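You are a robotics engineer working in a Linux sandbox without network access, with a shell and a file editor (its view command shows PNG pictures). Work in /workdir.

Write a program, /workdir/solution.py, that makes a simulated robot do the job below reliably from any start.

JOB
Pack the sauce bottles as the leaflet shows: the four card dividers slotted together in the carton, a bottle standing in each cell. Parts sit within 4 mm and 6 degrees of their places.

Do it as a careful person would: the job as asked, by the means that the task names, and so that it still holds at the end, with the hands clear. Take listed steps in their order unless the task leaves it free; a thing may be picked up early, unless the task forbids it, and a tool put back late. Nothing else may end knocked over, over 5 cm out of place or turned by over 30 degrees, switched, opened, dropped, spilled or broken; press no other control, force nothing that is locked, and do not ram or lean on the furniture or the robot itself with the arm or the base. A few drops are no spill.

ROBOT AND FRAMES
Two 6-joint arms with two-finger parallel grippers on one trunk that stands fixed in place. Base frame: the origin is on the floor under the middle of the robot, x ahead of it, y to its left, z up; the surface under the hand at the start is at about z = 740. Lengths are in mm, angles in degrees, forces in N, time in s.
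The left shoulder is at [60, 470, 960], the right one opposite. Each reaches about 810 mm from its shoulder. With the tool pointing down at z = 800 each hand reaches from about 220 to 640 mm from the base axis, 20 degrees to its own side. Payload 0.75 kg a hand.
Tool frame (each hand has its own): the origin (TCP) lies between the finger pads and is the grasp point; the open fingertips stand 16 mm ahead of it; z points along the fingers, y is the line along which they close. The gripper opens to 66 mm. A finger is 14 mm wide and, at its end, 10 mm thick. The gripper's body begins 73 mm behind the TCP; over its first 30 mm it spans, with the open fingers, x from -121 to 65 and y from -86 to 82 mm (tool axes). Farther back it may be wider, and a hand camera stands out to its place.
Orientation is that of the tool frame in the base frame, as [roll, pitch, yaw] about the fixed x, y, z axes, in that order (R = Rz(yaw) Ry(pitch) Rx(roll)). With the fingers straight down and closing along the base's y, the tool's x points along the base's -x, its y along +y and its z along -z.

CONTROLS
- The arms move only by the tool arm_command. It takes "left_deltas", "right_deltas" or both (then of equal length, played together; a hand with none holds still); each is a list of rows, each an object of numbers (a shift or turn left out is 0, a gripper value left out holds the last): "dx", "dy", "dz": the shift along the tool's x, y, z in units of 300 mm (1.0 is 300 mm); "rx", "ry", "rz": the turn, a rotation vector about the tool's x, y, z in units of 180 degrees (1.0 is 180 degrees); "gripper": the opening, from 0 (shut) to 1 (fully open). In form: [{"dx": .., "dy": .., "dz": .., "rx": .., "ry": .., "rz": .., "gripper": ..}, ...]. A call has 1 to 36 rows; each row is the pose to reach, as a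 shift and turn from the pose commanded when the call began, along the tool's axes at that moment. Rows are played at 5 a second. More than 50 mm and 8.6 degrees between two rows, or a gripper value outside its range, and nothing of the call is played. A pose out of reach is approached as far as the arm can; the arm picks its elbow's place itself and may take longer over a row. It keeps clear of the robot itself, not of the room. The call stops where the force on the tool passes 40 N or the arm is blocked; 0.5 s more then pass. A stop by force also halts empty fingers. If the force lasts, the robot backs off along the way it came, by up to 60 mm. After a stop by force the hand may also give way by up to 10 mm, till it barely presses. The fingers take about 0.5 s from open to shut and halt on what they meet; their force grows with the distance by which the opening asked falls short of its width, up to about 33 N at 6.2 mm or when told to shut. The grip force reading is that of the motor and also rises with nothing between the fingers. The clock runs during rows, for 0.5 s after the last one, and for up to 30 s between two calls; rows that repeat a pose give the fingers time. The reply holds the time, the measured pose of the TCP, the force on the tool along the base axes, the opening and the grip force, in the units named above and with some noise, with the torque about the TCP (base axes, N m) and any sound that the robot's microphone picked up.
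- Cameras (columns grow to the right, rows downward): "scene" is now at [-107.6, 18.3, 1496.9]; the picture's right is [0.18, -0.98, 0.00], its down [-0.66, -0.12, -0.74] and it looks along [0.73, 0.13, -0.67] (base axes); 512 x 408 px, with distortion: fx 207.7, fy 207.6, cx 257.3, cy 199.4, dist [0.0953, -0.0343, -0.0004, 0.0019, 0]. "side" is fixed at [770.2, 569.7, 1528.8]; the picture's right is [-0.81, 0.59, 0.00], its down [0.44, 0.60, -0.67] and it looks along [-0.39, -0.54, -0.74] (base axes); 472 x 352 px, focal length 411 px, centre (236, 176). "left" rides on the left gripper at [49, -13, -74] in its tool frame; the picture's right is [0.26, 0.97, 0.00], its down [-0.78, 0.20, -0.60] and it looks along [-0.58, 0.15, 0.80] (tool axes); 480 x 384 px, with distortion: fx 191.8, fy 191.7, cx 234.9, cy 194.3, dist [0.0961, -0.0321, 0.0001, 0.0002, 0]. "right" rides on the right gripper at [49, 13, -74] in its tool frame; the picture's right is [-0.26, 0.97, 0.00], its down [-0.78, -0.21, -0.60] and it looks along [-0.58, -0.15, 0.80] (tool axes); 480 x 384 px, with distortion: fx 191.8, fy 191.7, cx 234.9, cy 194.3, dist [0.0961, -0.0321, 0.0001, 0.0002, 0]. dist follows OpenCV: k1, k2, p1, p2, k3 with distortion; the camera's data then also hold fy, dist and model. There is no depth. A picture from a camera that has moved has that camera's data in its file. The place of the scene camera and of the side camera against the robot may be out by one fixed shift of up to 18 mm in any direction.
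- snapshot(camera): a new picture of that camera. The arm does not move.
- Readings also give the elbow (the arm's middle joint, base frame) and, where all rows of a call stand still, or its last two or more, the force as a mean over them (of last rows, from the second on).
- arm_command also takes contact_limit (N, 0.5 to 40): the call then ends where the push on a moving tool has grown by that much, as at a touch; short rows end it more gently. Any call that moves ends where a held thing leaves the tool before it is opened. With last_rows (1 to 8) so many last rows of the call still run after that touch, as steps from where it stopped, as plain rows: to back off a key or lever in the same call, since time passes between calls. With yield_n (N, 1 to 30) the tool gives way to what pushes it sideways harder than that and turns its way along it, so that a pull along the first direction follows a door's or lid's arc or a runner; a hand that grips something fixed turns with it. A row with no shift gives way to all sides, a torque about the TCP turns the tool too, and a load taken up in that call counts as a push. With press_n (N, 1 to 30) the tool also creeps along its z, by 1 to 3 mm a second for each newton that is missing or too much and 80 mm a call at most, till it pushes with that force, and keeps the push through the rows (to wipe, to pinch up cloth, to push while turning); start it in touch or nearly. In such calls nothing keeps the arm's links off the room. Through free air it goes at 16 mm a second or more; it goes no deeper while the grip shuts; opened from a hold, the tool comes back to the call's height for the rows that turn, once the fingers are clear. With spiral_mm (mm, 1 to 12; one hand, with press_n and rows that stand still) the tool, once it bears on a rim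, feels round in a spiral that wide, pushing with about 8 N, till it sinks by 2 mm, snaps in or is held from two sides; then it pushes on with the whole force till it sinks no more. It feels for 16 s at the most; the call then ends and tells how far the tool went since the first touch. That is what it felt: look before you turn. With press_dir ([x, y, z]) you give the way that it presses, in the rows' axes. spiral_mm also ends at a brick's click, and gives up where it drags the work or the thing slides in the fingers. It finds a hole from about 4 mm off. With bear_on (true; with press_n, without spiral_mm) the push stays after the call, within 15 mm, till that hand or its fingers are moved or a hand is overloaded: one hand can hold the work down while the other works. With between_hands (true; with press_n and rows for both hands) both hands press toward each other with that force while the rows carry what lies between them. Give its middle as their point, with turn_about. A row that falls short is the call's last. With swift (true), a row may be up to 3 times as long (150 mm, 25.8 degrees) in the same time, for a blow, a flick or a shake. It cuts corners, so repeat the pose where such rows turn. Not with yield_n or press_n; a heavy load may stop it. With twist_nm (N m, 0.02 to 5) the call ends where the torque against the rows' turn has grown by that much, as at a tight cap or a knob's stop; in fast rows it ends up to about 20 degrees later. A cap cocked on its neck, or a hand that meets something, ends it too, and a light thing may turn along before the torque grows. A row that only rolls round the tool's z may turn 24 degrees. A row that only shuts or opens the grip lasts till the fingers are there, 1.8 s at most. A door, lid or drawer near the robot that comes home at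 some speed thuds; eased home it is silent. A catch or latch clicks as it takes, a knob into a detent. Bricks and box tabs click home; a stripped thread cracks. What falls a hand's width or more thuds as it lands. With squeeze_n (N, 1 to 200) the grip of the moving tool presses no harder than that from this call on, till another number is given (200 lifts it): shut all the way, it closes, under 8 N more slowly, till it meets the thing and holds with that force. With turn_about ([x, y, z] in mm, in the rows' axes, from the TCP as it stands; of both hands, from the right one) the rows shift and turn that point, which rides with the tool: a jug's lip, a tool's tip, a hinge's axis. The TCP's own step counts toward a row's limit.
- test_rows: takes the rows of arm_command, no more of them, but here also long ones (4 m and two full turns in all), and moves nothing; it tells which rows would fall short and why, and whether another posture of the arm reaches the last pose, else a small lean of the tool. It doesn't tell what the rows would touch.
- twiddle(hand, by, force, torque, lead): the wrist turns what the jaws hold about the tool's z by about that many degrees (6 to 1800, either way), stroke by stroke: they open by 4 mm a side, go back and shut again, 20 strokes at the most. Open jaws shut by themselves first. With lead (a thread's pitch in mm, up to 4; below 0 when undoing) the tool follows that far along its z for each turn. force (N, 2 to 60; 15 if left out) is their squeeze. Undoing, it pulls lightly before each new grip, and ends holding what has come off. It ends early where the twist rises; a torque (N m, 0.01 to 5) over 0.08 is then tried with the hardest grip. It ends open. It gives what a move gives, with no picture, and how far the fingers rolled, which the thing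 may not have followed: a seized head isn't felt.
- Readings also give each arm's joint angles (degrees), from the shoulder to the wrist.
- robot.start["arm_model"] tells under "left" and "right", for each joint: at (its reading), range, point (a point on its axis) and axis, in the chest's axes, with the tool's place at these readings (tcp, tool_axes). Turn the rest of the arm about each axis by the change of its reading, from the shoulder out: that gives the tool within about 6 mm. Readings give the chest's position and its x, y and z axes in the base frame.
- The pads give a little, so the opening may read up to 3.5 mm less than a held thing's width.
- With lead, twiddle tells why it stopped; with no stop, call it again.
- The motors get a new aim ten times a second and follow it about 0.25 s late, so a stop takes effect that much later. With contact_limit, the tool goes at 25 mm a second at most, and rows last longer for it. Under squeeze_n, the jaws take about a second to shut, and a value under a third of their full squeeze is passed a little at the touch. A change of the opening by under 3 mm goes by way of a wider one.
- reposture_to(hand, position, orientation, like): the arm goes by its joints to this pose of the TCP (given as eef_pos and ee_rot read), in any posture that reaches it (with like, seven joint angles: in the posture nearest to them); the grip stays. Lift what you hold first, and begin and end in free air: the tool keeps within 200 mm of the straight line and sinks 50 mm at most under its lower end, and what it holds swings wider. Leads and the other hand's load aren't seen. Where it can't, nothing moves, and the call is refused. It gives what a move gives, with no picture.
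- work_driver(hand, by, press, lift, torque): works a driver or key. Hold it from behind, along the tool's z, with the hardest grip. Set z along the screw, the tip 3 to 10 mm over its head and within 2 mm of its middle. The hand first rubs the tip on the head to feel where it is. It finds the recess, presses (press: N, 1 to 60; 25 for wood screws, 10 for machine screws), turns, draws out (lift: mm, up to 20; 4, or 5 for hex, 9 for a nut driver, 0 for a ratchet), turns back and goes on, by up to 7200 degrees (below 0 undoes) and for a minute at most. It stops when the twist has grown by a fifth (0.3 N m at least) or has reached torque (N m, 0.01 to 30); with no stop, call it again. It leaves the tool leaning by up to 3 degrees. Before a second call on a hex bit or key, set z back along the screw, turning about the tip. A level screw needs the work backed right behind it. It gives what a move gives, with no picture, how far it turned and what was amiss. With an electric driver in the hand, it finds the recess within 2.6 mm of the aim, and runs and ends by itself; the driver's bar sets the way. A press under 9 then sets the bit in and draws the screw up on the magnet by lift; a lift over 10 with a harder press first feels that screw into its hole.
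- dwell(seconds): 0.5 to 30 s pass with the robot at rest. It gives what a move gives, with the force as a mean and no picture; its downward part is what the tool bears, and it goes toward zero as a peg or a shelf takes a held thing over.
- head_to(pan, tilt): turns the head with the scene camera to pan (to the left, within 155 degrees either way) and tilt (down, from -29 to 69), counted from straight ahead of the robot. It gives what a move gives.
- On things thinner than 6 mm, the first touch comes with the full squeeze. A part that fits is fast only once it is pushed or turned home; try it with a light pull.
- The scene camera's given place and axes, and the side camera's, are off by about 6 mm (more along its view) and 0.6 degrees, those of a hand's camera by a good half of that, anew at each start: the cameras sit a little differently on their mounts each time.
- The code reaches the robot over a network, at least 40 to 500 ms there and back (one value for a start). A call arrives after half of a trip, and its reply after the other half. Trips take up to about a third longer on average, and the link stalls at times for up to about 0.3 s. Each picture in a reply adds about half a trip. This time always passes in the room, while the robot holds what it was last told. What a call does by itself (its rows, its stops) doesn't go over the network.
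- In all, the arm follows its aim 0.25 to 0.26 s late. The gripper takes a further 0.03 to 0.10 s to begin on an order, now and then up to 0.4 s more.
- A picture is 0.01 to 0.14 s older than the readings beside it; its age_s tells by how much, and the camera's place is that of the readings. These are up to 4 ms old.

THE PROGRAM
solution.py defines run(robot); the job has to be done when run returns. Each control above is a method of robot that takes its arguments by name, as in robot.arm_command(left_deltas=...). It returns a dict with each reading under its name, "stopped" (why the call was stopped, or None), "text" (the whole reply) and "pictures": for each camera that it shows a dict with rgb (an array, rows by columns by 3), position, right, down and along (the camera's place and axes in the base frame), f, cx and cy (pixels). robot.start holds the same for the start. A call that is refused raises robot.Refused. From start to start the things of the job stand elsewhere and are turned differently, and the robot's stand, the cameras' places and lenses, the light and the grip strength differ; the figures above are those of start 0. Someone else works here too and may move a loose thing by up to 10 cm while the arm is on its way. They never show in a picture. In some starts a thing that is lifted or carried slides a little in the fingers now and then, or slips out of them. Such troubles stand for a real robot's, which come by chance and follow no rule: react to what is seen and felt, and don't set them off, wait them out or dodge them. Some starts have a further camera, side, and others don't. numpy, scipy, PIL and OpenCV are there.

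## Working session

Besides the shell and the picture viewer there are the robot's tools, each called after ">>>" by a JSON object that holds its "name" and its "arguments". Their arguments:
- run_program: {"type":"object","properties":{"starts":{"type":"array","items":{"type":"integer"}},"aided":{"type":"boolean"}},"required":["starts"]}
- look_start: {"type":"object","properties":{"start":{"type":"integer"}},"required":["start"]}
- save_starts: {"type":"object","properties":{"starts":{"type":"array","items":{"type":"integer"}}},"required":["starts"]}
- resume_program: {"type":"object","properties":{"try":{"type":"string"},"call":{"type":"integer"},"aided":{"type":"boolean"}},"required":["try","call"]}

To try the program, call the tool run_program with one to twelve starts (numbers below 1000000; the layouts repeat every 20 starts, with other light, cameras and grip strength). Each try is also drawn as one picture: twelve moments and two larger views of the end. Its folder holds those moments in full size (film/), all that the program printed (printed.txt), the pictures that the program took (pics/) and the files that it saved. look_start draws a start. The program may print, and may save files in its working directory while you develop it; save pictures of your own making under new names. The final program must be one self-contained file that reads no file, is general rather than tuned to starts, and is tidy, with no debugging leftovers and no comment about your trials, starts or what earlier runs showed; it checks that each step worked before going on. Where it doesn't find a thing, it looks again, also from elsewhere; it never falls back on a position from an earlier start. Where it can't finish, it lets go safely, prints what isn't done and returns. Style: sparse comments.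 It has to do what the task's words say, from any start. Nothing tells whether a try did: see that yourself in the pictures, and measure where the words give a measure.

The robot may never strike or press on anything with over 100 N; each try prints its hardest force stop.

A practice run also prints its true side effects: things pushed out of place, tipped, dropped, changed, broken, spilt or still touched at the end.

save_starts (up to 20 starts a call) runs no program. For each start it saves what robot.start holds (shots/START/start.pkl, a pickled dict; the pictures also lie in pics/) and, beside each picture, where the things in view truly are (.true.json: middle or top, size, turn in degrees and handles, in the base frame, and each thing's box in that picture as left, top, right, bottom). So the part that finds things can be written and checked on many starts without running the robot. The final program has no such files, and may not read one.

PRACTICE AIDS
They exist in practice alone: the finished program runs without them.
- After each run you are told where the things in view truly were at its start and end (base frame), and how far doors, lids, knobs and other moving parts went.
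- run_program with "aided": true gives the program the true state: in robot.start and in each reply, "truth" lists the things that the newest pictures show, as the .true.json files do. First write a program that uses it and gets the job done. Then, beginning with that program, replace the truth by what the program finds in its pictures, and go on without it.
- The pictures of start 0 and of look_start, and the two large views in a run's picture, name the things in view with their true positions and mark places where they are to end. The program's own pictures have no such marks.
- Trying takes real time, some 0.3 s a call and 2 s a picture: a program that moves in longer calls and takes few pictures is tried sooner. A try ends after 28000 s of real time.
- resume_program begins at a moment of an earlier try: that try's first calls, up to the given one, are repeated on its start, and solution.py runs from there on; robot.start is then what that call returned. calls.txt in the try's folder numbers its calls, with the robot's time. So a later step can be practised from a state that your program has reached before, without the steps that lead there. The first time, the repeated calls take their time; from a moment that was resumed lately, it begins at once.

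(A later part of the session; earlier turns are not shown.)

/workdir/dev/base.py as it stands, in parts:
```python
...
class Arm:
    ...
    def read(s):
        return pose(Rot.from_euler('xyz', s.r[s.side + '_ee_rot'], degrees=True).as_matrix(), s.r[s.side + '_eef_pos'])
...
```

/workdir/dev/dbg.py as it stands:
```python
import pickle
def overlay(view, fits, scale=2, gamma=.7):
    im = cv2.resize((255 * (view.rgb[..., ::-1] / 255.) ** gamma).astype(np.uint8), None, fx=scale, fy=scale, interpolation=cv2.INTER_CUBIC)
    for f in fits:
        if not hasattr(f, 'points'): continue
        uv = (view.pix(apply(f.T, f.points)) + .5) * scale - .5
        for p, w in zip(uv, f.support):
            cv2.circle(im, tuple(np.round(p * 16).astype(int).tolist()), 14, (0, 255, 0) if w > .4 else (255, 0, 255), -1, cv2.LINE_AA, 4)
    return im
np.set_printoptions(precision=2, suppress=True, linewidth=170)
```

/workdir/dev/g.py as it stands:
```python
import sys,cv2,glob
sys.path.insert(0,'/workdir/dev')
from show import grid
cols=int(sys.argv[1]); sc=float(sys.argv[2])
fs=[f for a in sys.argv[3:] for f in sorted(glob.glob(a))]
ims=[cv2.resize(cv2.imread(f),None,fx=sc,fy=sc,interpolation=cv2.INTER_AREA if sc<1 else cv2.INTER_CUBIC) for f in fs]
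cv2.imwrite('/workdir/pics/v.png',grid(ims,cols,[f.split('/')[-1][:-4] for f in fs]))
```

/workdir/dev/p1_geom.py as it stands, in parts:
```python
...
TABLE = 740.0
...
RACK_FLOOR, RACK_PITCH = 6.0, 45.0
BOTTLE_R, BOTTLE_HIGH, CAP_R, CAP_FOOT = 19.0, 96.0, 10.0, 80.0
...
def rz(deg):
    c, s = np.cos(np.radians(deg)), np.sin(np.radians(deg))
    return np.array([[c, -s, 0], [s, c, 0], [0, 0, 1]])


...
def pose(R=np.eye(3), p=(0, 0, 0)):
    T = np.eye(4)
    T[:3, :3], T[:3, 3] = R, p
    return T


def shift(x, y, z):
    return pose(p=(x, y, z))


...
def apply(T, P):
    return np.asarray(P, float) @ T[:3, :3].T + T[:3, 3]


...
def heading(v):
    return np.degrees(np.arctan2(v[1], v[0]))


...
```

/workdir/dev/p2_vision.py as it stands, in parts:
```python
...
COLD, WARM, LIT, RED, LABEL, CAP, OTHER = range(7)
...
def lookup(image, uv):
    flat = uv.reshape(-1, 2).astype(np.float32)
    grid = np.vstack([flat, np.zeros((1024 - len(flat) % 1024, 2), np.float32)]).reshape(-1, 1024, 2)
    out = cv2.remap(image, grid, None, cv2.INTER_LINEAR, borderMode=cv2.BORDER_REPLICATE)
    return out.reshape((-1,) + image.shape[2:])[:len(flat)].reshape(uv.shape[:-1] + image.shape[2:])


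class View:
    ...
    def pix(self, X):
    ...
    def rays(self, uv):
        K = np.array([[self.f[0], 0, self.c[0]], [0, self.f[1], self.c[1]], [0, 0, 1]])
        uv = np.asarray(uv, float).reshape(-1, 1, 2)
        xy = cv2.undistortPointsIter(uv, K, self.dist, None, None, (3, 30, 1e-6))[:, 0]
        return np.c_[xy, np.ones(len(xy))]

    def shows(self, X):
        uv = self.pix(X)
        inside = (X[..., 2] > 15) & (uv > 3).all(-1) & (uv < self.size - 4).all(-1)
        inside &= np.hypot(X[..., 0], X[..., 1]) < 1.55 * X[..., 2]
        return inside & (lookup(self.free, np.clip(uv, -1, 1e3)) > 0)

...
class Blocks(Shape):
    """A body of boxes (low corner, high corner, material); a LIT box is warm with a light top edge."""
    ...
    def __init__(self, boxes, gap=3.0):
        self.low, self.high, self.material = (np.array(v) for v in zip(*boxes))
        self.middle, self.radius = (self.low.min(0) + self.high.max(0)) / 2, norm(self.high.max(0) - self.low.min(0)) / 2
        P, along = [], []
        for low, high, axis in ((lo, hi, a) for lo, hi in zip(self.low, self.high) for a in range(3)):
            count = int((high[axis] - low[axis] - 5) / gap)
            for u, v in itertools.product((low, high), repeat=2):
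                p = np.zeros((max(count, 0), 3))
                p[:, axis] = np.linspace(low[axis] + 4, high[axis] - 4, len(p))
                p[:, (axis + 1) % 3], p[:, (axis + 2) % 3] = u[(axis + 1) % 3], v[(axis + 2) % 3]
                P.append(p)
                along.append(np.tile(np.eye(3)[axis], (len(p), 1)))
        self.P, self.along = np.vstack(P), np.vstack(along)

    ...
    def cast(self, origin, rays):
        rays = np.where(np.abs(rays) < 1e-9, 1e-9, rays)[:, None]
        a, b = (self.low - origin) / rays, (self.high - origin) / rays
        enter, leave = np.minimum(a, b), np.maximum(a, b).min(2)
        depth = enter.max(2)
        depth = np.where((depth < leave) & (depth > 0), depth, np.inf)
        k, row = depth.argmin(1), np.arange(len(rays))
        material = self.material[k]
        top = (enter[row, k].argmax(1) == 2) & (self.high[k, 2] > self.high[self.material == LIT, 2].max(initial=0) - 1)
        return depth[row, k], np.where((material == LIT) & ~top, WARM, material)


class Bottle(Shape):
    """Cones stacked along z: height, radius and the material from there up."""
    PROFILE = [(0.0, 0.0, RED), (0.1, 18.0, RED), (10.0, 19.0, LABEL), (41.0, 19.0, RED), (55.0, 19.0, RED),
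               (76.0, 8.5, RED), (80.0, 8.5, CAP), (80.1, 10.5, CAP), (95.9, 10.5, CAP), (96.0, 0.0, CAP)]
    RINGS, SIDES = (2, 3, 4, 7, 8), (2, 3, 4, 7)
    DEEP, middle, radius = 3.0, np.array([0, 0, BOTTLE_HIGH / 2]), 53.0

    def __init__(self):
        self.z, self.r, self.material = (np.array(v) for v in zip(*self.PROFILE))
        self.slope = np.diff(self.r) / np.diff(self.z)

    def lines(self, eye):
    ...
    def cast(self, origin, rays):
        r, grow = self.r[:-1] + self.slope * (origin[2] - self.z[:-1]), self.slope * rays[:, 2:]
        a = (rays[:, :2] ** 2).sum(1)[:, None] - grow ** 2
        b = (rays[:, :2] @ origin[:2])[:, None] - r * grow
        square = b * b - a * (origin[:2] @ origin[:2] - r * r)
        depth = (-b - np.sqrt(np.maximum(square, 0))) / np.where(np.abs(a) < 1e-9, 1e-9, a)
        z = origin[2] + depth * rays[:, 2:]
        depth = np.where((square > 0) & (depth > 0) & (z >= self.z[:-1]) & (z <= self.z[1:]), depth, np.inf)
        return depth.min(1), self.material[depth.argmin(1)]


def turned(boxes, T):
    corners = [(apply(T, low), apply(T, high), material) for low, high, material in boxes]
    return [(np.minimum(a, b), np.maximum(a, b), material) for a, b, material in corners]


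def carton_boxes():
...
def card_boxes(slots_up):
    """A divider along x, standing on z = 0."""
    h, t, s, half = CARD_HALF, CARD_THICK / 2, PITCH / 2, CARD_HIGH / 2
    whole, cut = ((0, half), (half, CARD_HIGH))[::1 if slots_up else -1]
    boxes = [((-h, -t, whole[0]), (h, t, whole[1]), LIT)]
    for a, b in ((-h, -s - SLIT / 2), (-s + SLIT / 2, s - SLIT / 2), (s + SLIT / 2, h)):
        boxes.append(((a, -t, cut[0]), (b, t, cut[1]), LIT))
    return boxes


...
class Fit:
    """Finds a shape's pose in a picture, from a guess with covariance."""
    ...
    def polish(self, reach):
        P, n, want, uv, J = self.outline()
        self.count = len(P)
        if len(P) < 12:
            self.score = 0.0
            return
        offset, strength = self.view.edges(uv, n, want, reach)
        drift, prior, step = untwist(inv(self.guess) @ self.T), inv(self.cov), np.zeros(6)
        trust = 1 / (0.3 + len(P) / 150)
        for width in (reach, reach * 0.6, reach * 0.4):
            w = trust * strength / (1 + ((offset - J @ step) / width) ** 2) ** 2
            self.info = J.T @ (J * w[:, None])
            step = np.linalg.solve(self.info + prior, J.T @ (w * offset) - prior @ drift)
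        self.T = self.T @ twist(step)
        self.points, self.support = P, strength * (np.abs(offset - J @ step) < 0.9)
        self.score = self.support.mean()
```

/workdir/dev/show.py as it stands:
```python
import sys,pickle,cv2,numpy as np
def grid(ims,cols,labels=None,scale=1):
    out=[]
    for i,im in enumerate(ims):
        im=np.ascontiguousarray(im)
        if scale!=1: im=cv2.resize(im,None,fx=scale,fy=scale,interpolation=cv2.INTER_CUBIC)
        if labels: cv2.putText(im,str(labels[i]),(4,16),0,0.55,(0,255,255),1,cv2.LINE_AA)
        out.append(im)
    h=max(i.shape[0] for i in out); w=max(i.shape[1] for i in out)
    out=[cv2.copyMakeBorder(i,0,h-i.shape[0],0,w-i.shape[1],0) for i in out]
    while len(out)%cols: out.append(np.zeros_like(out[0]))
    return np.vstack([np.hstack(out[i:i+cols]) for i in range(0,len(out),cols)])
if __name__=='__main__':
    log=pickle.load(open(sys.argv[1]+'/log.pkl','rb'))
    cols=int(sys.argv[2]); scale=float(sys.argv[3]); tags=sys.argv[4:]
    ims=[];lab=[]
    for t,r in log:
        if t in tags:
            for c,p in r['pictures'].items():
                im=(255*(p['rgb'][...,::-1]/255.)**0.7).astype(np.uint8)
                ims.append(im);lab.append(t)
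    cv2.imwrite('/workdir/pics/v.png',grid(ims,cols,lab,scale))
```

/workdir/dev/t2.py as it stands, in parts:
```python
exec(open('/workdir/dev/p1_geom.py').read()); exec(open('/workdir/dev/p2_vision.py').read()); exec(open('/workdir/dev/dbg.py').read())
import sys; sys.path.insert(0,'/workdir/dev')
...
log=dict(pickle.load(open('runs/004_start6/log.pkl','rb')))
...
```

View /workdir/pics/v.png

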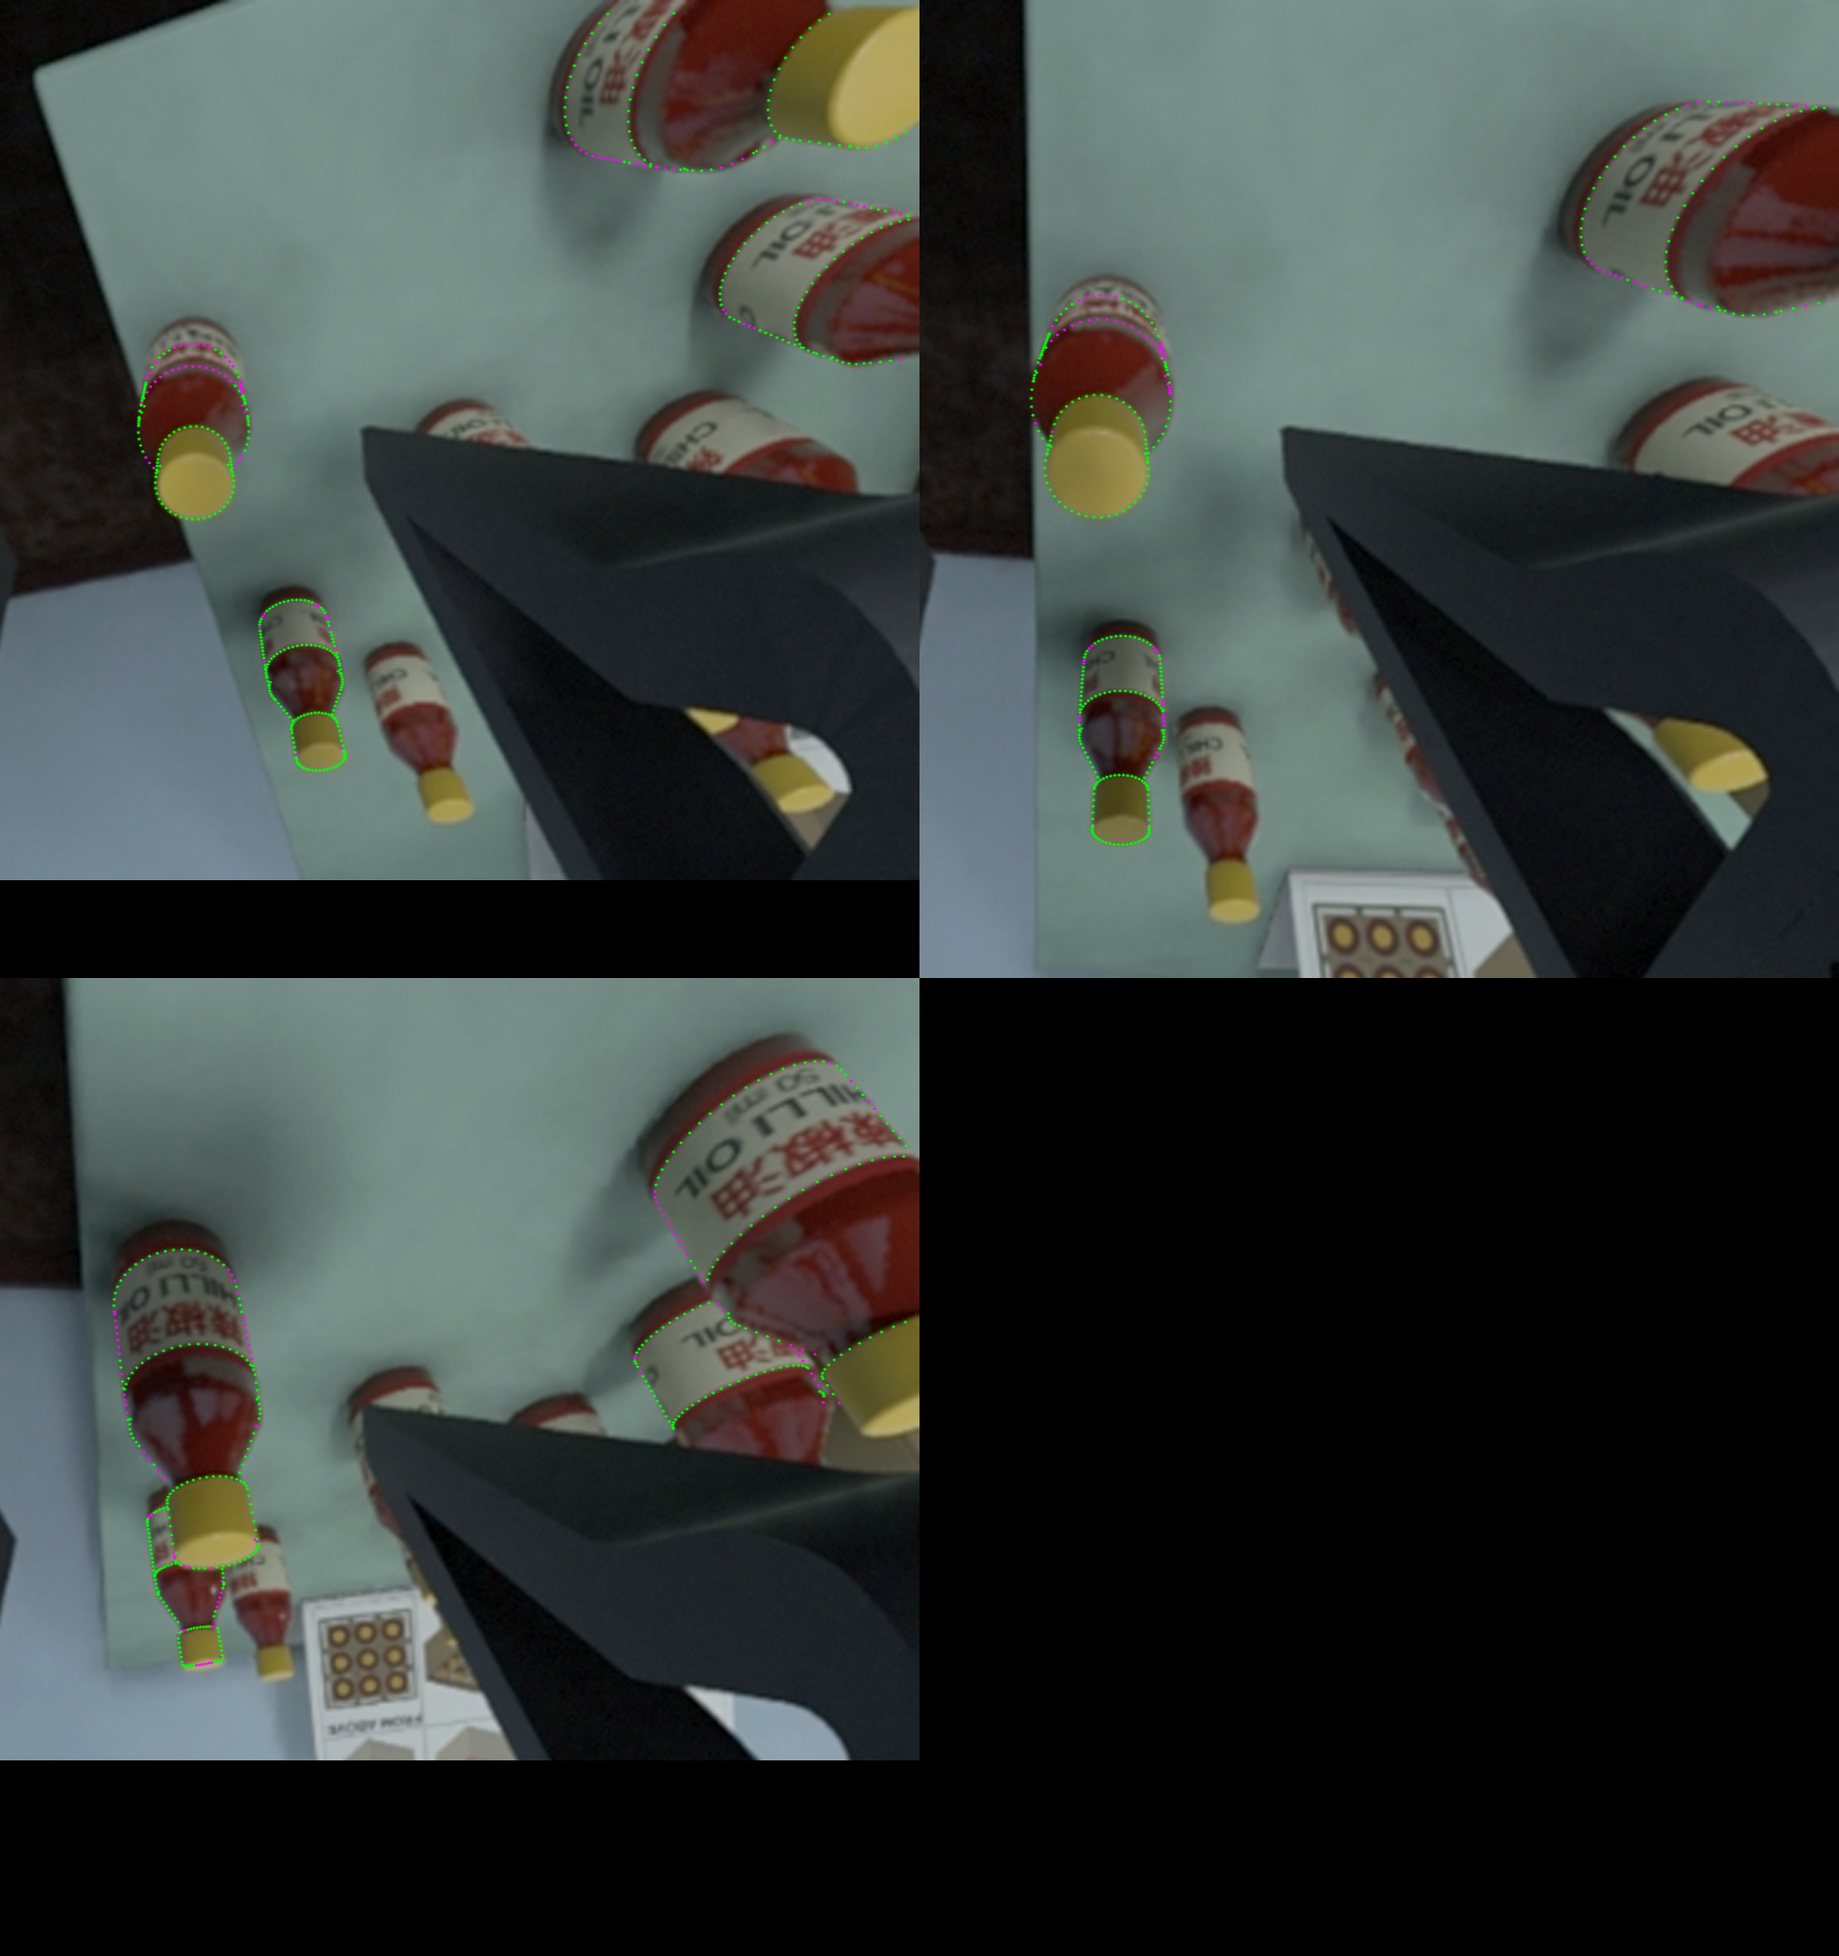

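```bash
cd /workdir; python - <<'E'
s=open('dev/p2_vision.py').read()
s=s.replace('''(10.0, 19.0, LABEL), (41.0, 19.0, RED), (55.0, 19.0, RED),
               (76.0, 8.5, RED), (80.0, 8.5, CAP), (80.1, 10.5, CAP), (95.9, 10.5, CAP)''','''(13.0, 19.0, LABEL), (45.5, 19.0, RED), (56.0, 18.5, RED),
               (76.0, 8.5, RED), (79.9, 8.5, CAP), (80.0, 10.8, CAP), (95.9, 10.8, CAP)''')
open('dev/p2_vision.py','w').write(s)
E
python dev/t2.py | cut -c1-220 | sed 's/np.float64//g'
cat > dev/t3.py <<'E'
exec(open('/workdir/dev/p1_geom.py').read()); exec(open('/workdir/dev/p2_vision.py').read()); exec(open('/workdir/dev/dbg.py').read())
import json,glob,os
# colour statistics of materials in hand / side / scene pictures with truth
for s in range(20):
    if not os.path.exists('shots/%d/pics/000_scene.true.json'%s): continue
    st=pickle.load(open('shots/%d/start.pkl'%s,'rb'))
    tr=json.load(open('shots/%d/pics/000_scene.true.json'%s))['things']
    out=[]
    for cam,p in st['pictures'].items():
        v=View(p); L=v.log; a=L[...,0]-L[...,1]; b=L[...,1]-L[...,2]; l=L.mean(2)
        uu,vv=np.meshgrid(np.arange(v.size[0]),np.arange(v.size[1]))
        r=v.rays(np.c_[uu.ravel(),vv.ravel()])@v.given[:3,:3].T; o=v.given[:3,3]
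        X=(o+r*((740-o[2])/np.minimum(r[:,2],-1e-3))[:,None]).reshape(a.shape+(3,))
        m=(X[...,0]>300)&(X[...,0]<620)&(abs(X[...,1]-50)<400)&(a<-.1)&(l>np.log(35))
        if m.sum()<500: continue
        ta,tb,tl=np.median(a[m]),np.median(b[m]),np.median(l[m])
        y=(b-tb>.55)&(a-ta<.65)&(X[...,0]<760)
        out.append('%s t(%.2f %.2f %3d) cap(%s)'%(cam[:2],ta,tb,np.exp(tl),'%.2f %.2f %.2f n%d'%(np.median(a[y])-ta,np.percentile(b[y],70)-tb,np.median(l[y])-tl,y.sum()) if y.sum()>5 else ''))
    print(s,' | '.join(out))
E
python dev/t3.py
```

```text
11 0.75 [(12.96), (45.65), (55.91), (18.45), (8.37), (79.88), (10.77)] [0.36 0.25 0.29 0.08 0.24 0.2  0.06]
11 0.78 [(13.0), (45.69), (55.83), (18.42), (8.31), (79.82), (10.75)] [0.36 0.24 0.28 0.08 0.24 0.2  0.06]
11 0.77 [(12.99), (45.68), (55.77), (18.41), (8.29), (79.81), (10.76)] [0.35 0.24 0.28 0.08 0.24 0.19 0.06]
11 0.77 [(13.04), (45.68), (55.74), (18.4), (8.29), (79.8), (10.76)] [0.35 0.24 0.28 0.08 0.24 0.19 0.06]
11 0.78 [(13.07), (45.68), (55.72), (18.41), (8.31), (79.8), (10.77)] [0.35 0.24 0.28 0.08 0.24 0.19 0.06]
11 0.78 [(13.1), (45.67), (55.7), (18.41), (8.33), (79.78), (10.78)] [0.34 0.24 0.28 0.08 0.24 0.19 0.06]
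11 0.78 [(13.14), (45.67), (55.7), (18.42), (8.33), (79.77), (10.78)] [0.34 0.24 0.28 0.08 0.24 0.19 0.06]
11 0.78 [(13.15), (45.67), (55.71), (18.42), (8.33), (79.76), (10.78)] [0.34 0.24 0.28 0.08 0.24 0.19 0.06]
170 0.92 [ 476.3  -344.92  730.62] [ 0.06 -0.    1.  ]
156 0.72 [ 332.21 -365.38  744.38] [-0.07  0.02  1.  ]
85 0.78 [ 342.34 -157.95  739.7 ] [ 0.04 -0.    1.  ]
94 0.75 [ 275.17 -219.19  744.06] [ 0.03 -0.01  1.  ]
166 0.87 [ 478.52 -344.9   733.36] [ 0.05 -0.    1.  ]
150 0.73 [ 333.26 -363.55  742.14] [-0.03  0.    1.  ]
87 0.69 [ 278.48 -219.07  745.57] [ 0.04 -0.01  1.  ]
123 0.84 [ 485.87 -354.52  729.53] [0.1  0.04 0.99]
162 0.76 [ 332.15 -369.6   737.92] [0.02 0.01 1.  ]
66 0.78 [ 355.72 -162.6   731.77] [0.02 0.04 1.  ]
98 0.76 [ 284.01 -225.18  738.48] [ 0.02 -0.    1.  ]
2 sc t(-0.12 0.22 108) cap(0.34 0.75 -0.27 n191) | ri t(-0.15 0.17  98) cap(0.33 0.75 0.11 n2331) | le t(-0.18 0.16 128) cap(0.35 0.97 -0.14 n638) | si t(-0.15 0.18 116) cap(0.35 0.80 -0.50 n664)
3 sc t(-0.19 0.11 100) cap(0.34 0.72 -0.19 n193) | ri t(-0.17 0.12 114) cap(0.34 0.75 0.08 n1682) | le t(-0.18 0.10 119) cap(0.33 0.76 0.03 n783) | si t(-0.17 0.11 121) cap(0.34 0.82 -0.65 n803)
6 sc t(-0.21 0.08 112) cap(0.34 0.71 -0.23 n188) | ri t(-0.23 0.07 104) cap(0.35 0.76 0.03 n1296) | le t(-0.20 0.10  96) cap(0.36 1.00 -0.42 n909) | si t(-0.20 0.09 114) cap(0.34 0.86 -0.38 n564)
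7 sc t(-0.15 0.19 117) cap(0.35 0.73 -0.14 n173) | ri t(-0.19 0.17 106) cap(0.35 0.83 0.04 n2412) | le t(-0.12 0.21 119) cap(0.35 0.87 -0.00 n1005) | si t(-0.17 0.16 100) cap(0.35 0.86 -0.43 n936)
8 sc t(-0.17 0.14  97) cap(0.34 0.68 -0.21 n154) | ri t(-0.20 0.12 128) cap(0.33 0.77 -0.04 n1143) | le t(-0.22 0.12 112) cap(0.35 0.91 -0.01 n1058) | si t(-0.27 0.06 118) cap(0.50 0.99 -1.27 n696)
9 sc t(-0.15 0.21 104) cap(0.35 0.75 -0.26 n262) | ri t(-0.16 0.17 109) cap(0.35 0.83 -0.10 n1022) | le t(-0.15 0.18 123) cap(0.51 0.63 -1.67 n10) | si t(-0.15 0.18 111) cap(0.34 0.66 -0.14 n471)
11 sc t(-0.15 0.12 110) cap(0.35 0.68 -0.25 n114) | ri t(-0.12 0.16 115) cap(0.35 0.82 -0.10 n1293) | le t(-0.17 0.12 117) cap(0.35 0.91 -0.04 n819) | si t(-0.16 0.11 117) cap(0.33 0.74 -0.30 n656)
12 sc t(-0.15 0.13  89) cap(0.36 0.77 -0.20 n254) | ri t(-0.15 0.10 103) cap(0.35 0.81 -0.02 n1037) | le t(-0.18 0.09 100) cap(0.36 0.92 -0.01 n869) | si t(-0.13 0.10 112) cap(0.35 0.84 -0.50 n679)
13 sc t(-0.20 0.10 107) cap(0.34 0.74 -0.27 n169) | ri t(-0.20 0.12 108) cap(0.35 0.82 -0.01 n1523) | le t(-0.21 0.12  83) cap() | si t(-0.22 0.13  92) cap(0.32 0.81 -0.44 n161)
14 sc t(-0.14 0.14  95) cap(0.33 0.70 -0.42 n217) | ri t(-0.12 0.14  88) cap(0.34 0.80 0.05 n1711) | le t(-0.13 0.14  97) cap() | si t(-0.12 0.12  99) cap(0.36 0.81 -0.40 n585)
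16 sc t(-0.16 0.11  98) cap(0.35 0.75 -0.08 n221) | ri t(-0.17 0.12  89) cap(0.35 0.84 0.03 n2163) | le t(-0.17 0.10 113) cap(0.35 0.93 -0.01 n1175) | si t(-0.19 0.09 124) cap(0.35 0.77 -0.27 n431)
18 sc t(-0.13 0.16  99) cap(0.35 0.72 -0.53 n127) | ri t(-0.18 0.06 128) cap(0.34 0.83 -0.30 n1106) | le t(-0.16 0.13 102) cap(0.36 1.01 -0.26 n567) | si t(-0.14 0.15 107) cap(0.33 0.80 -0.65 n892)
19 sc t(-0.21 0.07 108) cap(0.34 0.71 -0.15 n207) | ri t(-0.14 0.09 106) cap(0.33 0.77 0.04 n1233) | le t(-0.16 0.10  92) cap(0.36 0.74 -0.03 n916) | si t(-0.15 0.10 108) cap(0.35 0.79 -0.51 n706)
```

```bash
cd /workdir; python dev/g.py 2 0.9 runs/005_start6/o{14,34,40,44}_* 
```

```text
(no output)
```

View /workdir/pics/v.png

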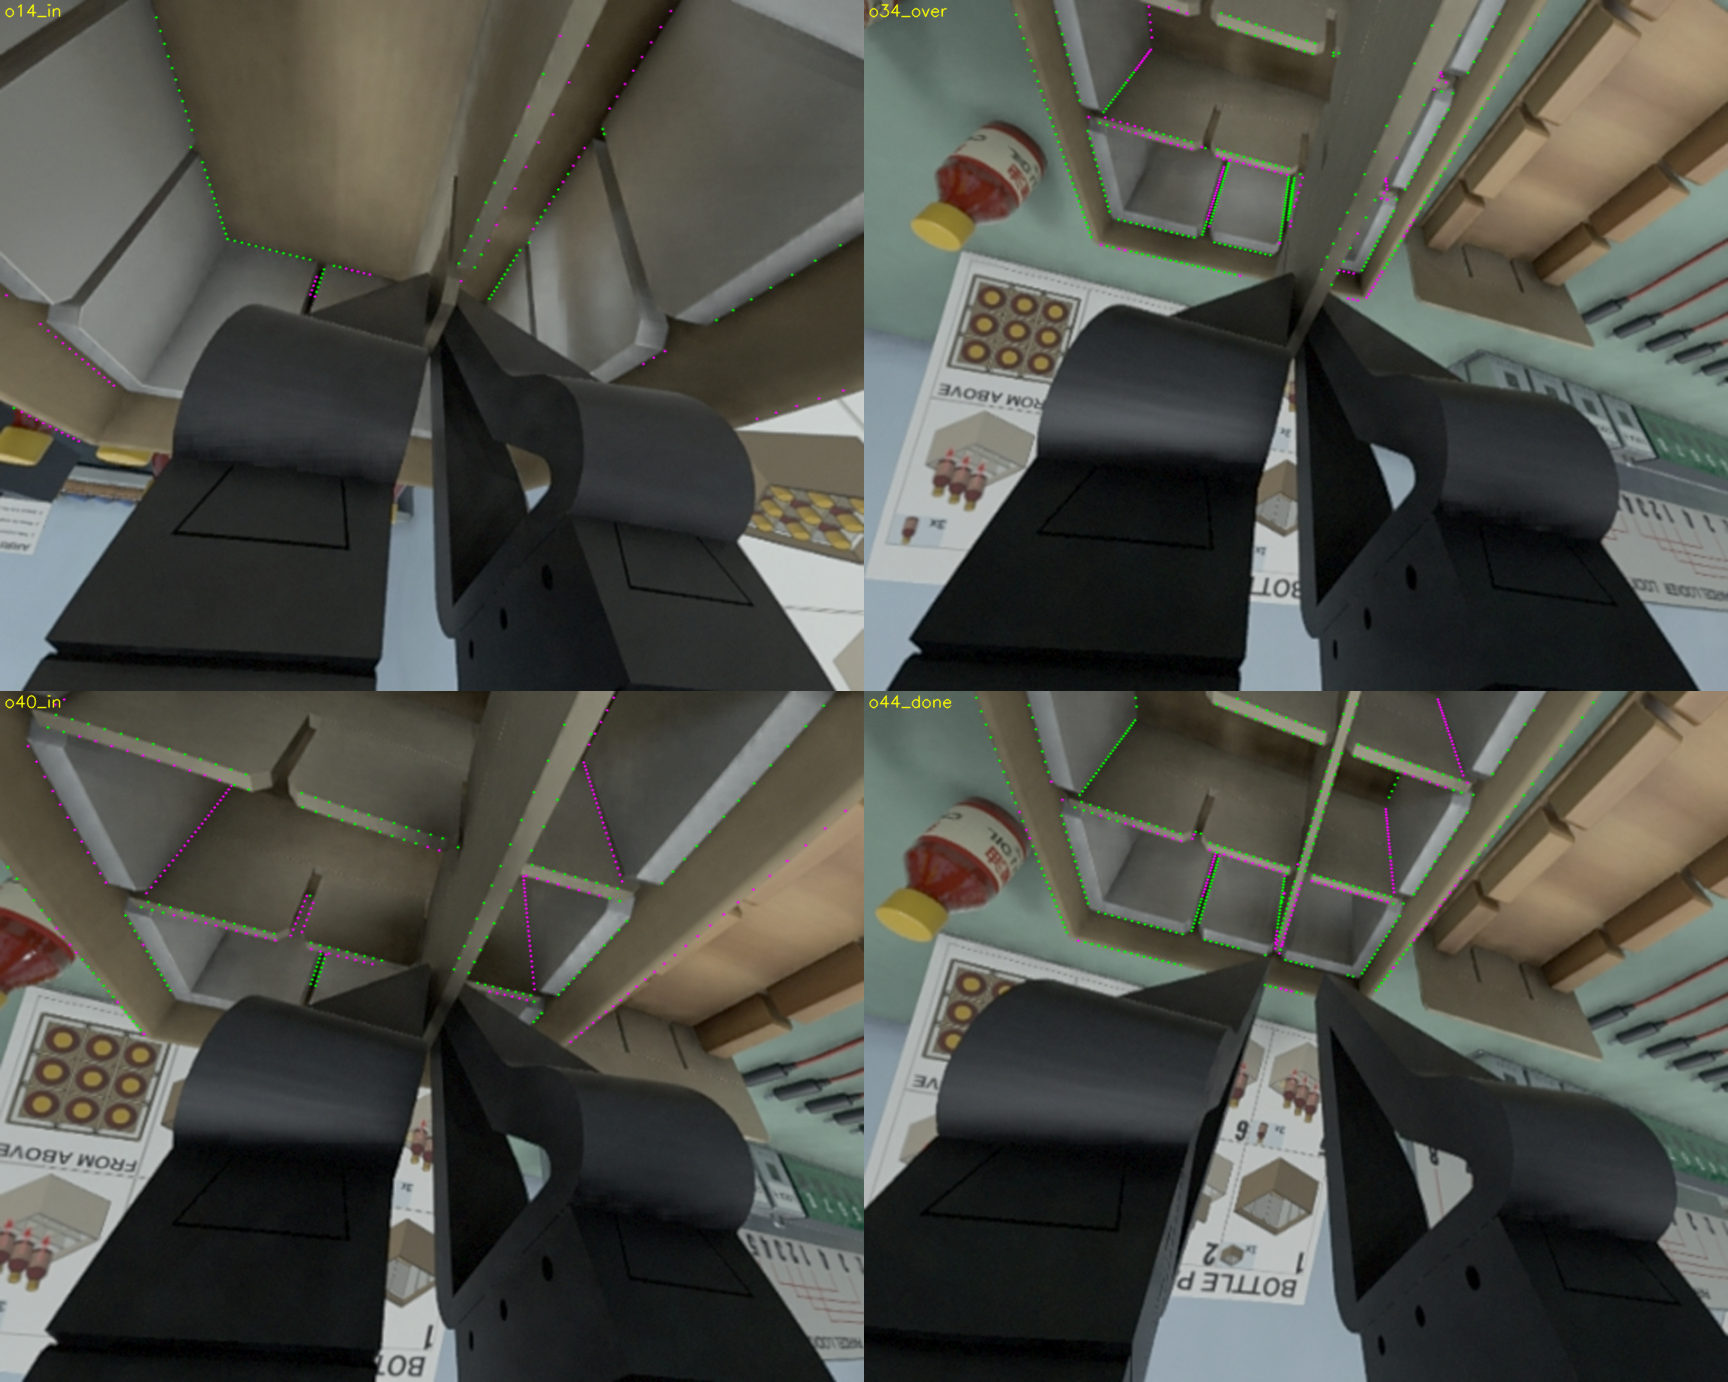

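```bash
cd /workdir
python - <<'E'
s=open('dev/p2_vision.py').read()
s=s.replace('''            count = int((high[axis] - low[axis] - 5) / gap)
''','''            count = int((high[axis] - low[axis] - 5) / gap) * (axis < 2 or material != COLD)
''').replace('''        for low, high, axis in ((lo, hi, a) for lo, hi in zip(self.low, self.high) for a in range(3)):
''','''        for (low, high, material), axis in itertools.product(boxes, range(3)):
''')
s=s.replace('''        top = (enter[row, k].argmax(1) == 2) & (self.high[k, 2] > self.high[self.material == LIT, 2].max(initial=0) - 1)
        return depth[row, k], np.where((material == LIT) & ~top, WARM, material)
''','''        return depth[row, k], np.where((material == LIT) & (enter[row, k].argmax(1) < 2), WARM, material)

    def distance(self, P):
        return norm(np.maximum(np.maximum(self.low - P[:, None], P[:, None] - self.high), 0), axis=2).min(1)
''')
s=s.replace('''        return depth.min(1), self.material[depth.argmin(1)]
''','''        return depth.min(1), self.material[depth.argmin(1)]

    def distance(self, P):
        z = np.clip(P[:, 2], 0.1, BOTTLE_HIGH - 0.1)
        return np.hypot(np.maximum(norm(P[:, :2], axis=1) - np.interp(z, self.z, self.r), 0), P[:, 2] - z)
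''')
s=s.replace('''    boxes = [((-h, -t, whole[0]), (h, t, whole[1]), LIT)]
''','''    boxes = [((-h, -t, whole[0]), (h, t, whole[1]), WARM if slots_up else LIT)]
''').replace('''        boxes.append(((a, -t, cut[0]), (b, t, cut[1]), LIT))
    return boxes
''','''        boxes.append(((a, -t, cut[0]), (b, t, cut[1]), LIT if slots_up else WARM))
    return boxes


def rack_boxes():
    boxes = [((-62, -85, 0), (62, 85, RACK_FLOOR), WARM)]
    for x, y in itertools.product((-50, 50), RACK_PITCH * np.arange(-2, 3)):
        boxes.append(((x - 8, max(y - 20.5, -85), RACK_FLOOR), (x + 8, min(y + 20.5, 85), 30), WARM))
    return boxes
''')
s=s.replace('''        self.points, self.support = P, strength * (np.abs(offset - J @ step) < 0.9)
''','''        slack = 0.8 + 0.35 * norm(J[:, :3], axis=1)
        self.points, self.support = P, strength * (np.abs(offset - J @ step) < slack)
''')
s+='''

def cap_rays(view):
    """Camera rays through the middles of yellow spots, and the spots' areas."""
    red, green, blue = np.moveaxis(view.log, 2, 0)
    yellow = (green - blue > 0.6) & (red - green < 0.42) & (green > np.log(35)) & (view.free > 0)
    _, _, stats, middles = cv2.connectedComponentsWithStats(yellow.astype(np.uint8))
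    return [(view.rays(uv)[0], area) for uv, area in zip(middles[1:], stats[1:, 4]) if area > 4]


def footprints(view, camera, cell=5.0):
    """Poses of the best carton-sized squares that hide the table's colour."""
    x, y = np.meshgrid(np.arange(170, 760, cell), np.arange(-450, 560, cell), indexing="ij")
    layers = []
    for height in (8, 75):
        X = apply(inv(camera), np.dstack([x, y, 0 * x + TABLE + height]))
        red, green, blue = np.moveaxis(lookup(view.log, view.pix(X)), 2, 0)
        seen = view.shows(X)
        lit = seen & (green > np.percentile(view.log[..., 1], 90) - 1.3)
        if lit.sum() < 100:
            return []
        warmth = np.clip((red - green - np.percentile((red - green)[lit], 25) - 0.1) / 0.12, -1, 1)
        layers.append(np.where(lit, warmth, -1.0 * seen))
    solid, side = np.minimum(*layers).astype(np.float32), np.arange(-130, 131, cell)
    yaws, merit = np.arange(-45, 45, 7.5), []
    for yaw in yaws:
        edge = np.abs(np.dstack(np.meshgrid(side, side, indexing="ij")) @ rz(yaw)[:2, :2]).max(2)
        merit.append(cv2.filter2D(solid, -1, (edge < 75) / 900 - (np.abs(edge - 90) < 10) / 1200))
    merit, found = np.array(merit), []
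    for _ in range(4):
        k, i, j = np.unravel_index(merit.argmax(), merit.shape)
        if merit[k, i, j] > 0.2:
            found.append(pose(rz(yaws[k]), (x[i, j], y[i, j], TABLE)))
        merit[:, np.hypot(x - x[i, j], y - y[i, j]) < 110] = 0
    return found
'''
open('dev/p2_vision.py','w').write(s)
E
cat > dev/t4.py <<'E'
exec(open('/workdir/dev/p1_geom.py').read()); exec(open('/workdir/dev/p2_vision.py').read()); exec(open('/workdir/dev/dbg.py').read())
import json,glob,os,sys,time
sys.path.insert(0,'dev')
from show import grid
box=Blocks(carton_boxes()); rack=Blocks(rack_boxes()+[b for k in range(4) for b in turned(card_boxes(k<2),shift(0,(k-1.5)*45,6))]); bot=Bottle()
ims=[]
for s in range(20):
    st=pickle.load(open('shots/%d/start.pkl'%s,'rb'))
    v=View(st['pictures']['scene']); C=v.given; t0=time.time()
    line='%2d'%s; fits=[]
    for T in footprints(v,C):
        r=[Fit(v,sh,inv(C)@T@pose(rz(a)),np.diag([10,10,8,.6,.6,6])**2) for sh,a in ((box,0),(rack,0),(rack,90))]
        line+=' | (%d %d %d) '%(T[0,3],T[1,3],heading(T[:3,0]))+' '.join('%.2f'%f.score for f in r)
        b=max(r,key=lambda f:f.score)
        if b.score>.3: fits.append(b)
    print(line,'%.1fs'%(time.time()-t0))
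    line='    '
    for ray,area in cap_rays(v):
        d=C[:3,:3]@ray; p=C[:3,3]+d*(829-C[2,3])/d[2]
        if d[2]>0 or not(200<p[0]<800 and abs(p[1])<550): continue
        f=Fit(v,bot,inv(C)@shift(p[0],p[1],740),np.diag([5,5,3,.6,.6,.01])**2)
        line+='(%d %d a%d %.2f) '%(p[0],p[1],area,f.score)
        if f.score>.35: fits.append(f)
    print(line)
    ims.append(overlay(v,fits,2)[170:470,250:750])
cv2.imwrite('pics/v.png',grid(ims,4,list(range(20))))
E
python dev/t4.py
```

```text
 0 | (475 345 -22) 0.21 0.27 0.76 | (465 110 14) 0.77 0.31 0.27 | (715 40 -7) 0.14 0.20 0.15 | (650 130 7) 0.23 0.22 0.19 3.4s
    (444 -179 a25 0.81) (331 184 a25 0.90) (374 -100 a27 0.81) (379 -224 a34 0.83) (318 27 a30 0.85) (291 111 a31 0.83) (295 -57 a33 0.78) 
 1 | (445 335 14) 0.29 0.30 0.74 | (455 80 7) 0.73 0.29 0.25 | (750 -50 -7) 0.13 0.16 0.31 | (750 60 7) 0.08 0.19 0.27 2.1s
    (591 58 a11 0.51) (537 -168 a12 0.79) (470 -194 a22 0.71) (418 -70 a21 0.86) (404 -135 a30 0.86) (339 205 a27 0.85) (340 -51 a32 0.83) (340 -126 a33 0.75) (298 47 a33 0.79) 
 2 | (480 250 -14) 0.25 0.27 0.84 | (745 -75 -7) 0.22 0.33 0.40 | (520 25 -7) 0.64 0.26 0.36 | (645 -25 -7) 0.13 0.10 0.33 2.5s
    (717 -301 a14 0.84) (576 -290 a21 0.81) (487 -196 a30 0.88) (484 -115 a28 0.86) (469 -282 a35 0.84) (402 -87 a43 0.78) (385 -269 a42 0.82) (369 -178 a38 0.84) (320 -282 a45 0.74) 
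 3 | (450 45 7) 0.62 0.29 0.31 | (750 -5 7) 0.24 0.20 0.20 | (500 280 -14) 0.14 0.32 0.67 | (560 45 -7) 0.17 0.19 0.08 2.3s
    (523 -255 a22 0.86) (481 -89 a18 0.80) (493 -179 a17 0.89) (397 -102 a26 0.80) (322 179 a19 0.83) (316 110 a35 0.86) (365 -234 a34 0.86) (288 -20 a29 0.83) (299 -100 a33 0.85) 
 4 | (440 190 -7) 0.25 0.24 0.82 | (365 -40 7) 0.79 0.24 0.34 | (755 -175 -7) 0.23 0.23 0.36 | (755 -65 -7) 0.13 0.11 0.18 2.4s
    (601 -94 a7 0.77) (583 -198 a6 0.82) (510 -89 a18 0.61) (500 -204 a15 0.79) (409 -301 a16 0.88) (400 -208 a21 0.75) (323 -187 a24 0.80) (292 -362 a28 0.84) (290 -267 a27 0.82) 
 5 | (500 345 -22) 0.24 0.30 0.84 | (435 130 7) 0.75 0.34 0.32 | (755 210 0) 0.15 0.19 0.17 | (750 80 7) 0.11 0.14 0.34 2.0s
    (628 -164 a11 0.66) (616 212 a12 0.82) (605 137 a10 0.77) (547 -149 a17 0.69) (524 -71 a15 0.79) (405 -136 a24 0.88) (340 -25 a20 0.83) (304 198 a23 0.80) (304 -98 a25 0.79) 
 6 | (375 225 7) 0.23 0.22 0.86 | (395 30 7) 0.87 0.34 0.46 | (740 -95 7) 0.28 0.16 0.17 | (755 15 -45) 0.08 0.17 0.10 2.8s
    (532 -112 a13 0.87) (509 -260 a16 0.80) (450 -313 a15 0.80) (456 -168 a16 0.82) (387 -141 a24 0.81) (367 -233 a19 0.76) (313 -337 a45 0.74) (323 -134 a23 0.68) (258 -194 a22 0.84) 
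 7 | (460 270 22) 0.33 0.34 0.88 | (465 70 7) 0.73 0.25 0.36 | (755 45 0) 0.30 0.37 0.41 | (595 65 -7) 0.26 0.24 0.24 2.3s
    (595 100 a15 0.32) (566 -97 a7 0.53) (505 -213 a23 0.88) (433 -123 a30 0.82) (357 -250 a37 0.77) (316 71 a40 0.79) (314 -81 a34 0.80) (307 -184 a37 0.83) (294 -7 a39 0.79) 
 8 | (345 220 7) 0.19 0.30 0.88 | (470 10 -7) 0.60 0.29 0.32 | (665 -15 -14) 0.12 0.32 0.21 | (755 -105 -45) 0.11 0.09 0.17 2.3s
    (638 -311 a15 0.54) (550 -140 a14 0.84) (536 -230 a14 0.85) (435 -120 a21 0.72) (350 -37 a53 0.68) (361 -284 a30 0.73) (333 -190 a29 0.75) (294 28 a27 0.83) (285 -97 a27 0.77) 
 9 | (480 340 -14) 0.21 0.25 0.79 | (410 105 -7) 0.82 0.21 0.46 | (725 135 7) 0.15 0.15 0.11 | (525 115 7) 0.20 0.12 0.35 2.3s
    (599 -184 a31 0.61) (574 97 a30 0.77) (519 -75 a34 0.68) (499 -233 a38 0.87) (457 -68 a47 0.75) (376 -211 a53 0.78) (370 351 a10 0.16) (357 258 a5 0.14) (324 -147 a55 0.80) (297 65 a95 0.76) 
10 | (355 225 7) 0.24 0.24 0.87 | (370 45 -7) 0.80 0.33 0.29 | (730 -30 -7) 0.16 0.15 0.30 1.7s
    (583 -123 a16 0.85) (562 -254 a19 0.82) (559 -26 a17 0.85) (493 -90 a22 0.87) (469 -193 a23 0.81) (409 -270 a27 0.83) (381 -141 a30 0.72) (314 -137 a40 0.80) 
11 | (505 -95 7) 0.80 0.23 0.23 | (505 130 -14) 0.24 0.27 0.67 | (630 -90 7) 0.14 0.19 0.24 | (740 -95 -7) 0.19 0.30 0.32 2.3s
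    (625 -334 a9 0.67) (631 -138 a7 0.35) (511 -382 a9 0.83) (528 -248 a7 0.83) (436 -339 a21 0.83) (353 -276 a26 0.78) (370 -59 a40 0.73) (351 -169 a21 0.83) (353 65 a25 0.89) 
12 | (365 105 7) 0.79 0.41 0.42 | (745 -25 -7) 0.17 0.15 0.23 | (500 305 -29) 0.21 0.31 0.74 1.9s
    (587 17 a18 0.84) (492 0 a28 0.85) (500 -140 a25 0.66) (432 -158 a32 0.86) (406 -55 a28 0.83) (343 -142 a47 0.76) (298 -74 a44 0.79) (306 -240 a65 0.83) 
13 | (500 225 -7) 0.21 0.26 0.83 | (445 -35 7) 0.74 0.22 0.27 | (755 -55 -7) 0.24 0.21 0.50 | (610 225 -7) 0.14 0.15 0.21 3.3s
    (573 22 a10 0.42) (552 -341 a19 0.85) (525 -160 a14 0.82) (517 -262 a17 0.87) (439 -318 a26 0.80) (402 -166 a26 0.81) (320 79 a20 0.82) (290 -225 a34 0.75) (295 -298 a37 0.83) 
14 | (465 270 29) 0.26 0.30 0.87 | (415 55 -7) 0.67 0.25 0.33 | (745 250 -7) 0.04 0.09 0.09 | (720 55 29) 0.19 0.17 0.18 2.4s
    (561 -227 a5 0.66) (557 60 a12 0.62) (539 -127 a11 0.82) (374 -114 a19 0.77) (312 -246 a28 0.81) (312 -106 a33 0.70) (296 -21 a44 0.80) (308 116 a53 0.79) 
15 | (475 285 7) 0.24 0.20 0.82 | (400 60 -7) 0.79 0.37 0.50 | (730 -45 7) 0.14 0.14 0.15 | (510 45 -14) 0.13 0.19 0.35 3.0s
    (580 -115 a11 0.82) (574 -235 a12 0.93) (532 60 a11 0.61) (507 -220 a19 0.84) (414 -227 a19 0.80) (390 -85 a20 0.88) (299 -141 a25 0.84) (296 -212 a26 0.83) (284 -292 a53 0.72) 
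16 | (345 285 -7) 0.18 0.25 0.84 | (420 85 -7) 0.71 0.20 0.32 | (695 -15 -7) 0.15 0.17 0.21 | (640 90 -7) 0.17 0.28 0.33 2.9s
    (550 200 a20 0.71) (568 -41 a43 0.87) (443 -54 a26 0.86) (340 -76 a36 0.74) (342 -191 a42 0.80) (291 26 a65 0.75) (274 -217 a46 0.76) 
17 | (415 210 14) 0.17 0.37 0.89 | (410 -10 -7) 0.70 0.29 0.32 | (700 -65 -22) 0.13 0.18 0.43 | (520 -30 -14) 0.26 0.25 0.37 2.3s
    (545 22 a8 0.36) (437 -283 a15 0.84) (415 -132 a13 0.69) (343 -275 a28 0.80) (336 -148 a27 0.81) (277 -140 a36 0.72) (289 3 a52 0.86) 
18 | (425 200 29) 0.22 0.30 0.88 | (480 -5 -14) 0.60 0.34 0.40 | (595 -30 -14) 0.31 0.26 0.18 | (715 -45 -7) 0.24 0.39 0.41 2.8s
    (663 -97 a6 0.77) (552 -265 a20 0.79) (550 -140 a15 0.76) (460 -152 a26 0.90) (425 -301 a21 0.85) (361 -347 a40 0.76) (366 -186 a28 0.79) 
19 | (355 135 -7) 0.25 0.21 0.85 | (755 -105 -7) 0.21 0.26 0.24 | (440 -60 7) 0.58 0.24 0.45 | (560 -110 -14) 0.18 0.10 0.26 2.3s
    (590 -113 a8 0.63) (583 -181 a12 0.86) (576 -386 a7 0.73) (486 -249 a19 0.85) (467 -328 a26 0.83) (352 -202 a29 0.84) (309 17 a37 0.75) (314 -350 a37 0.82) (300 -66 a46 0.72) 
```

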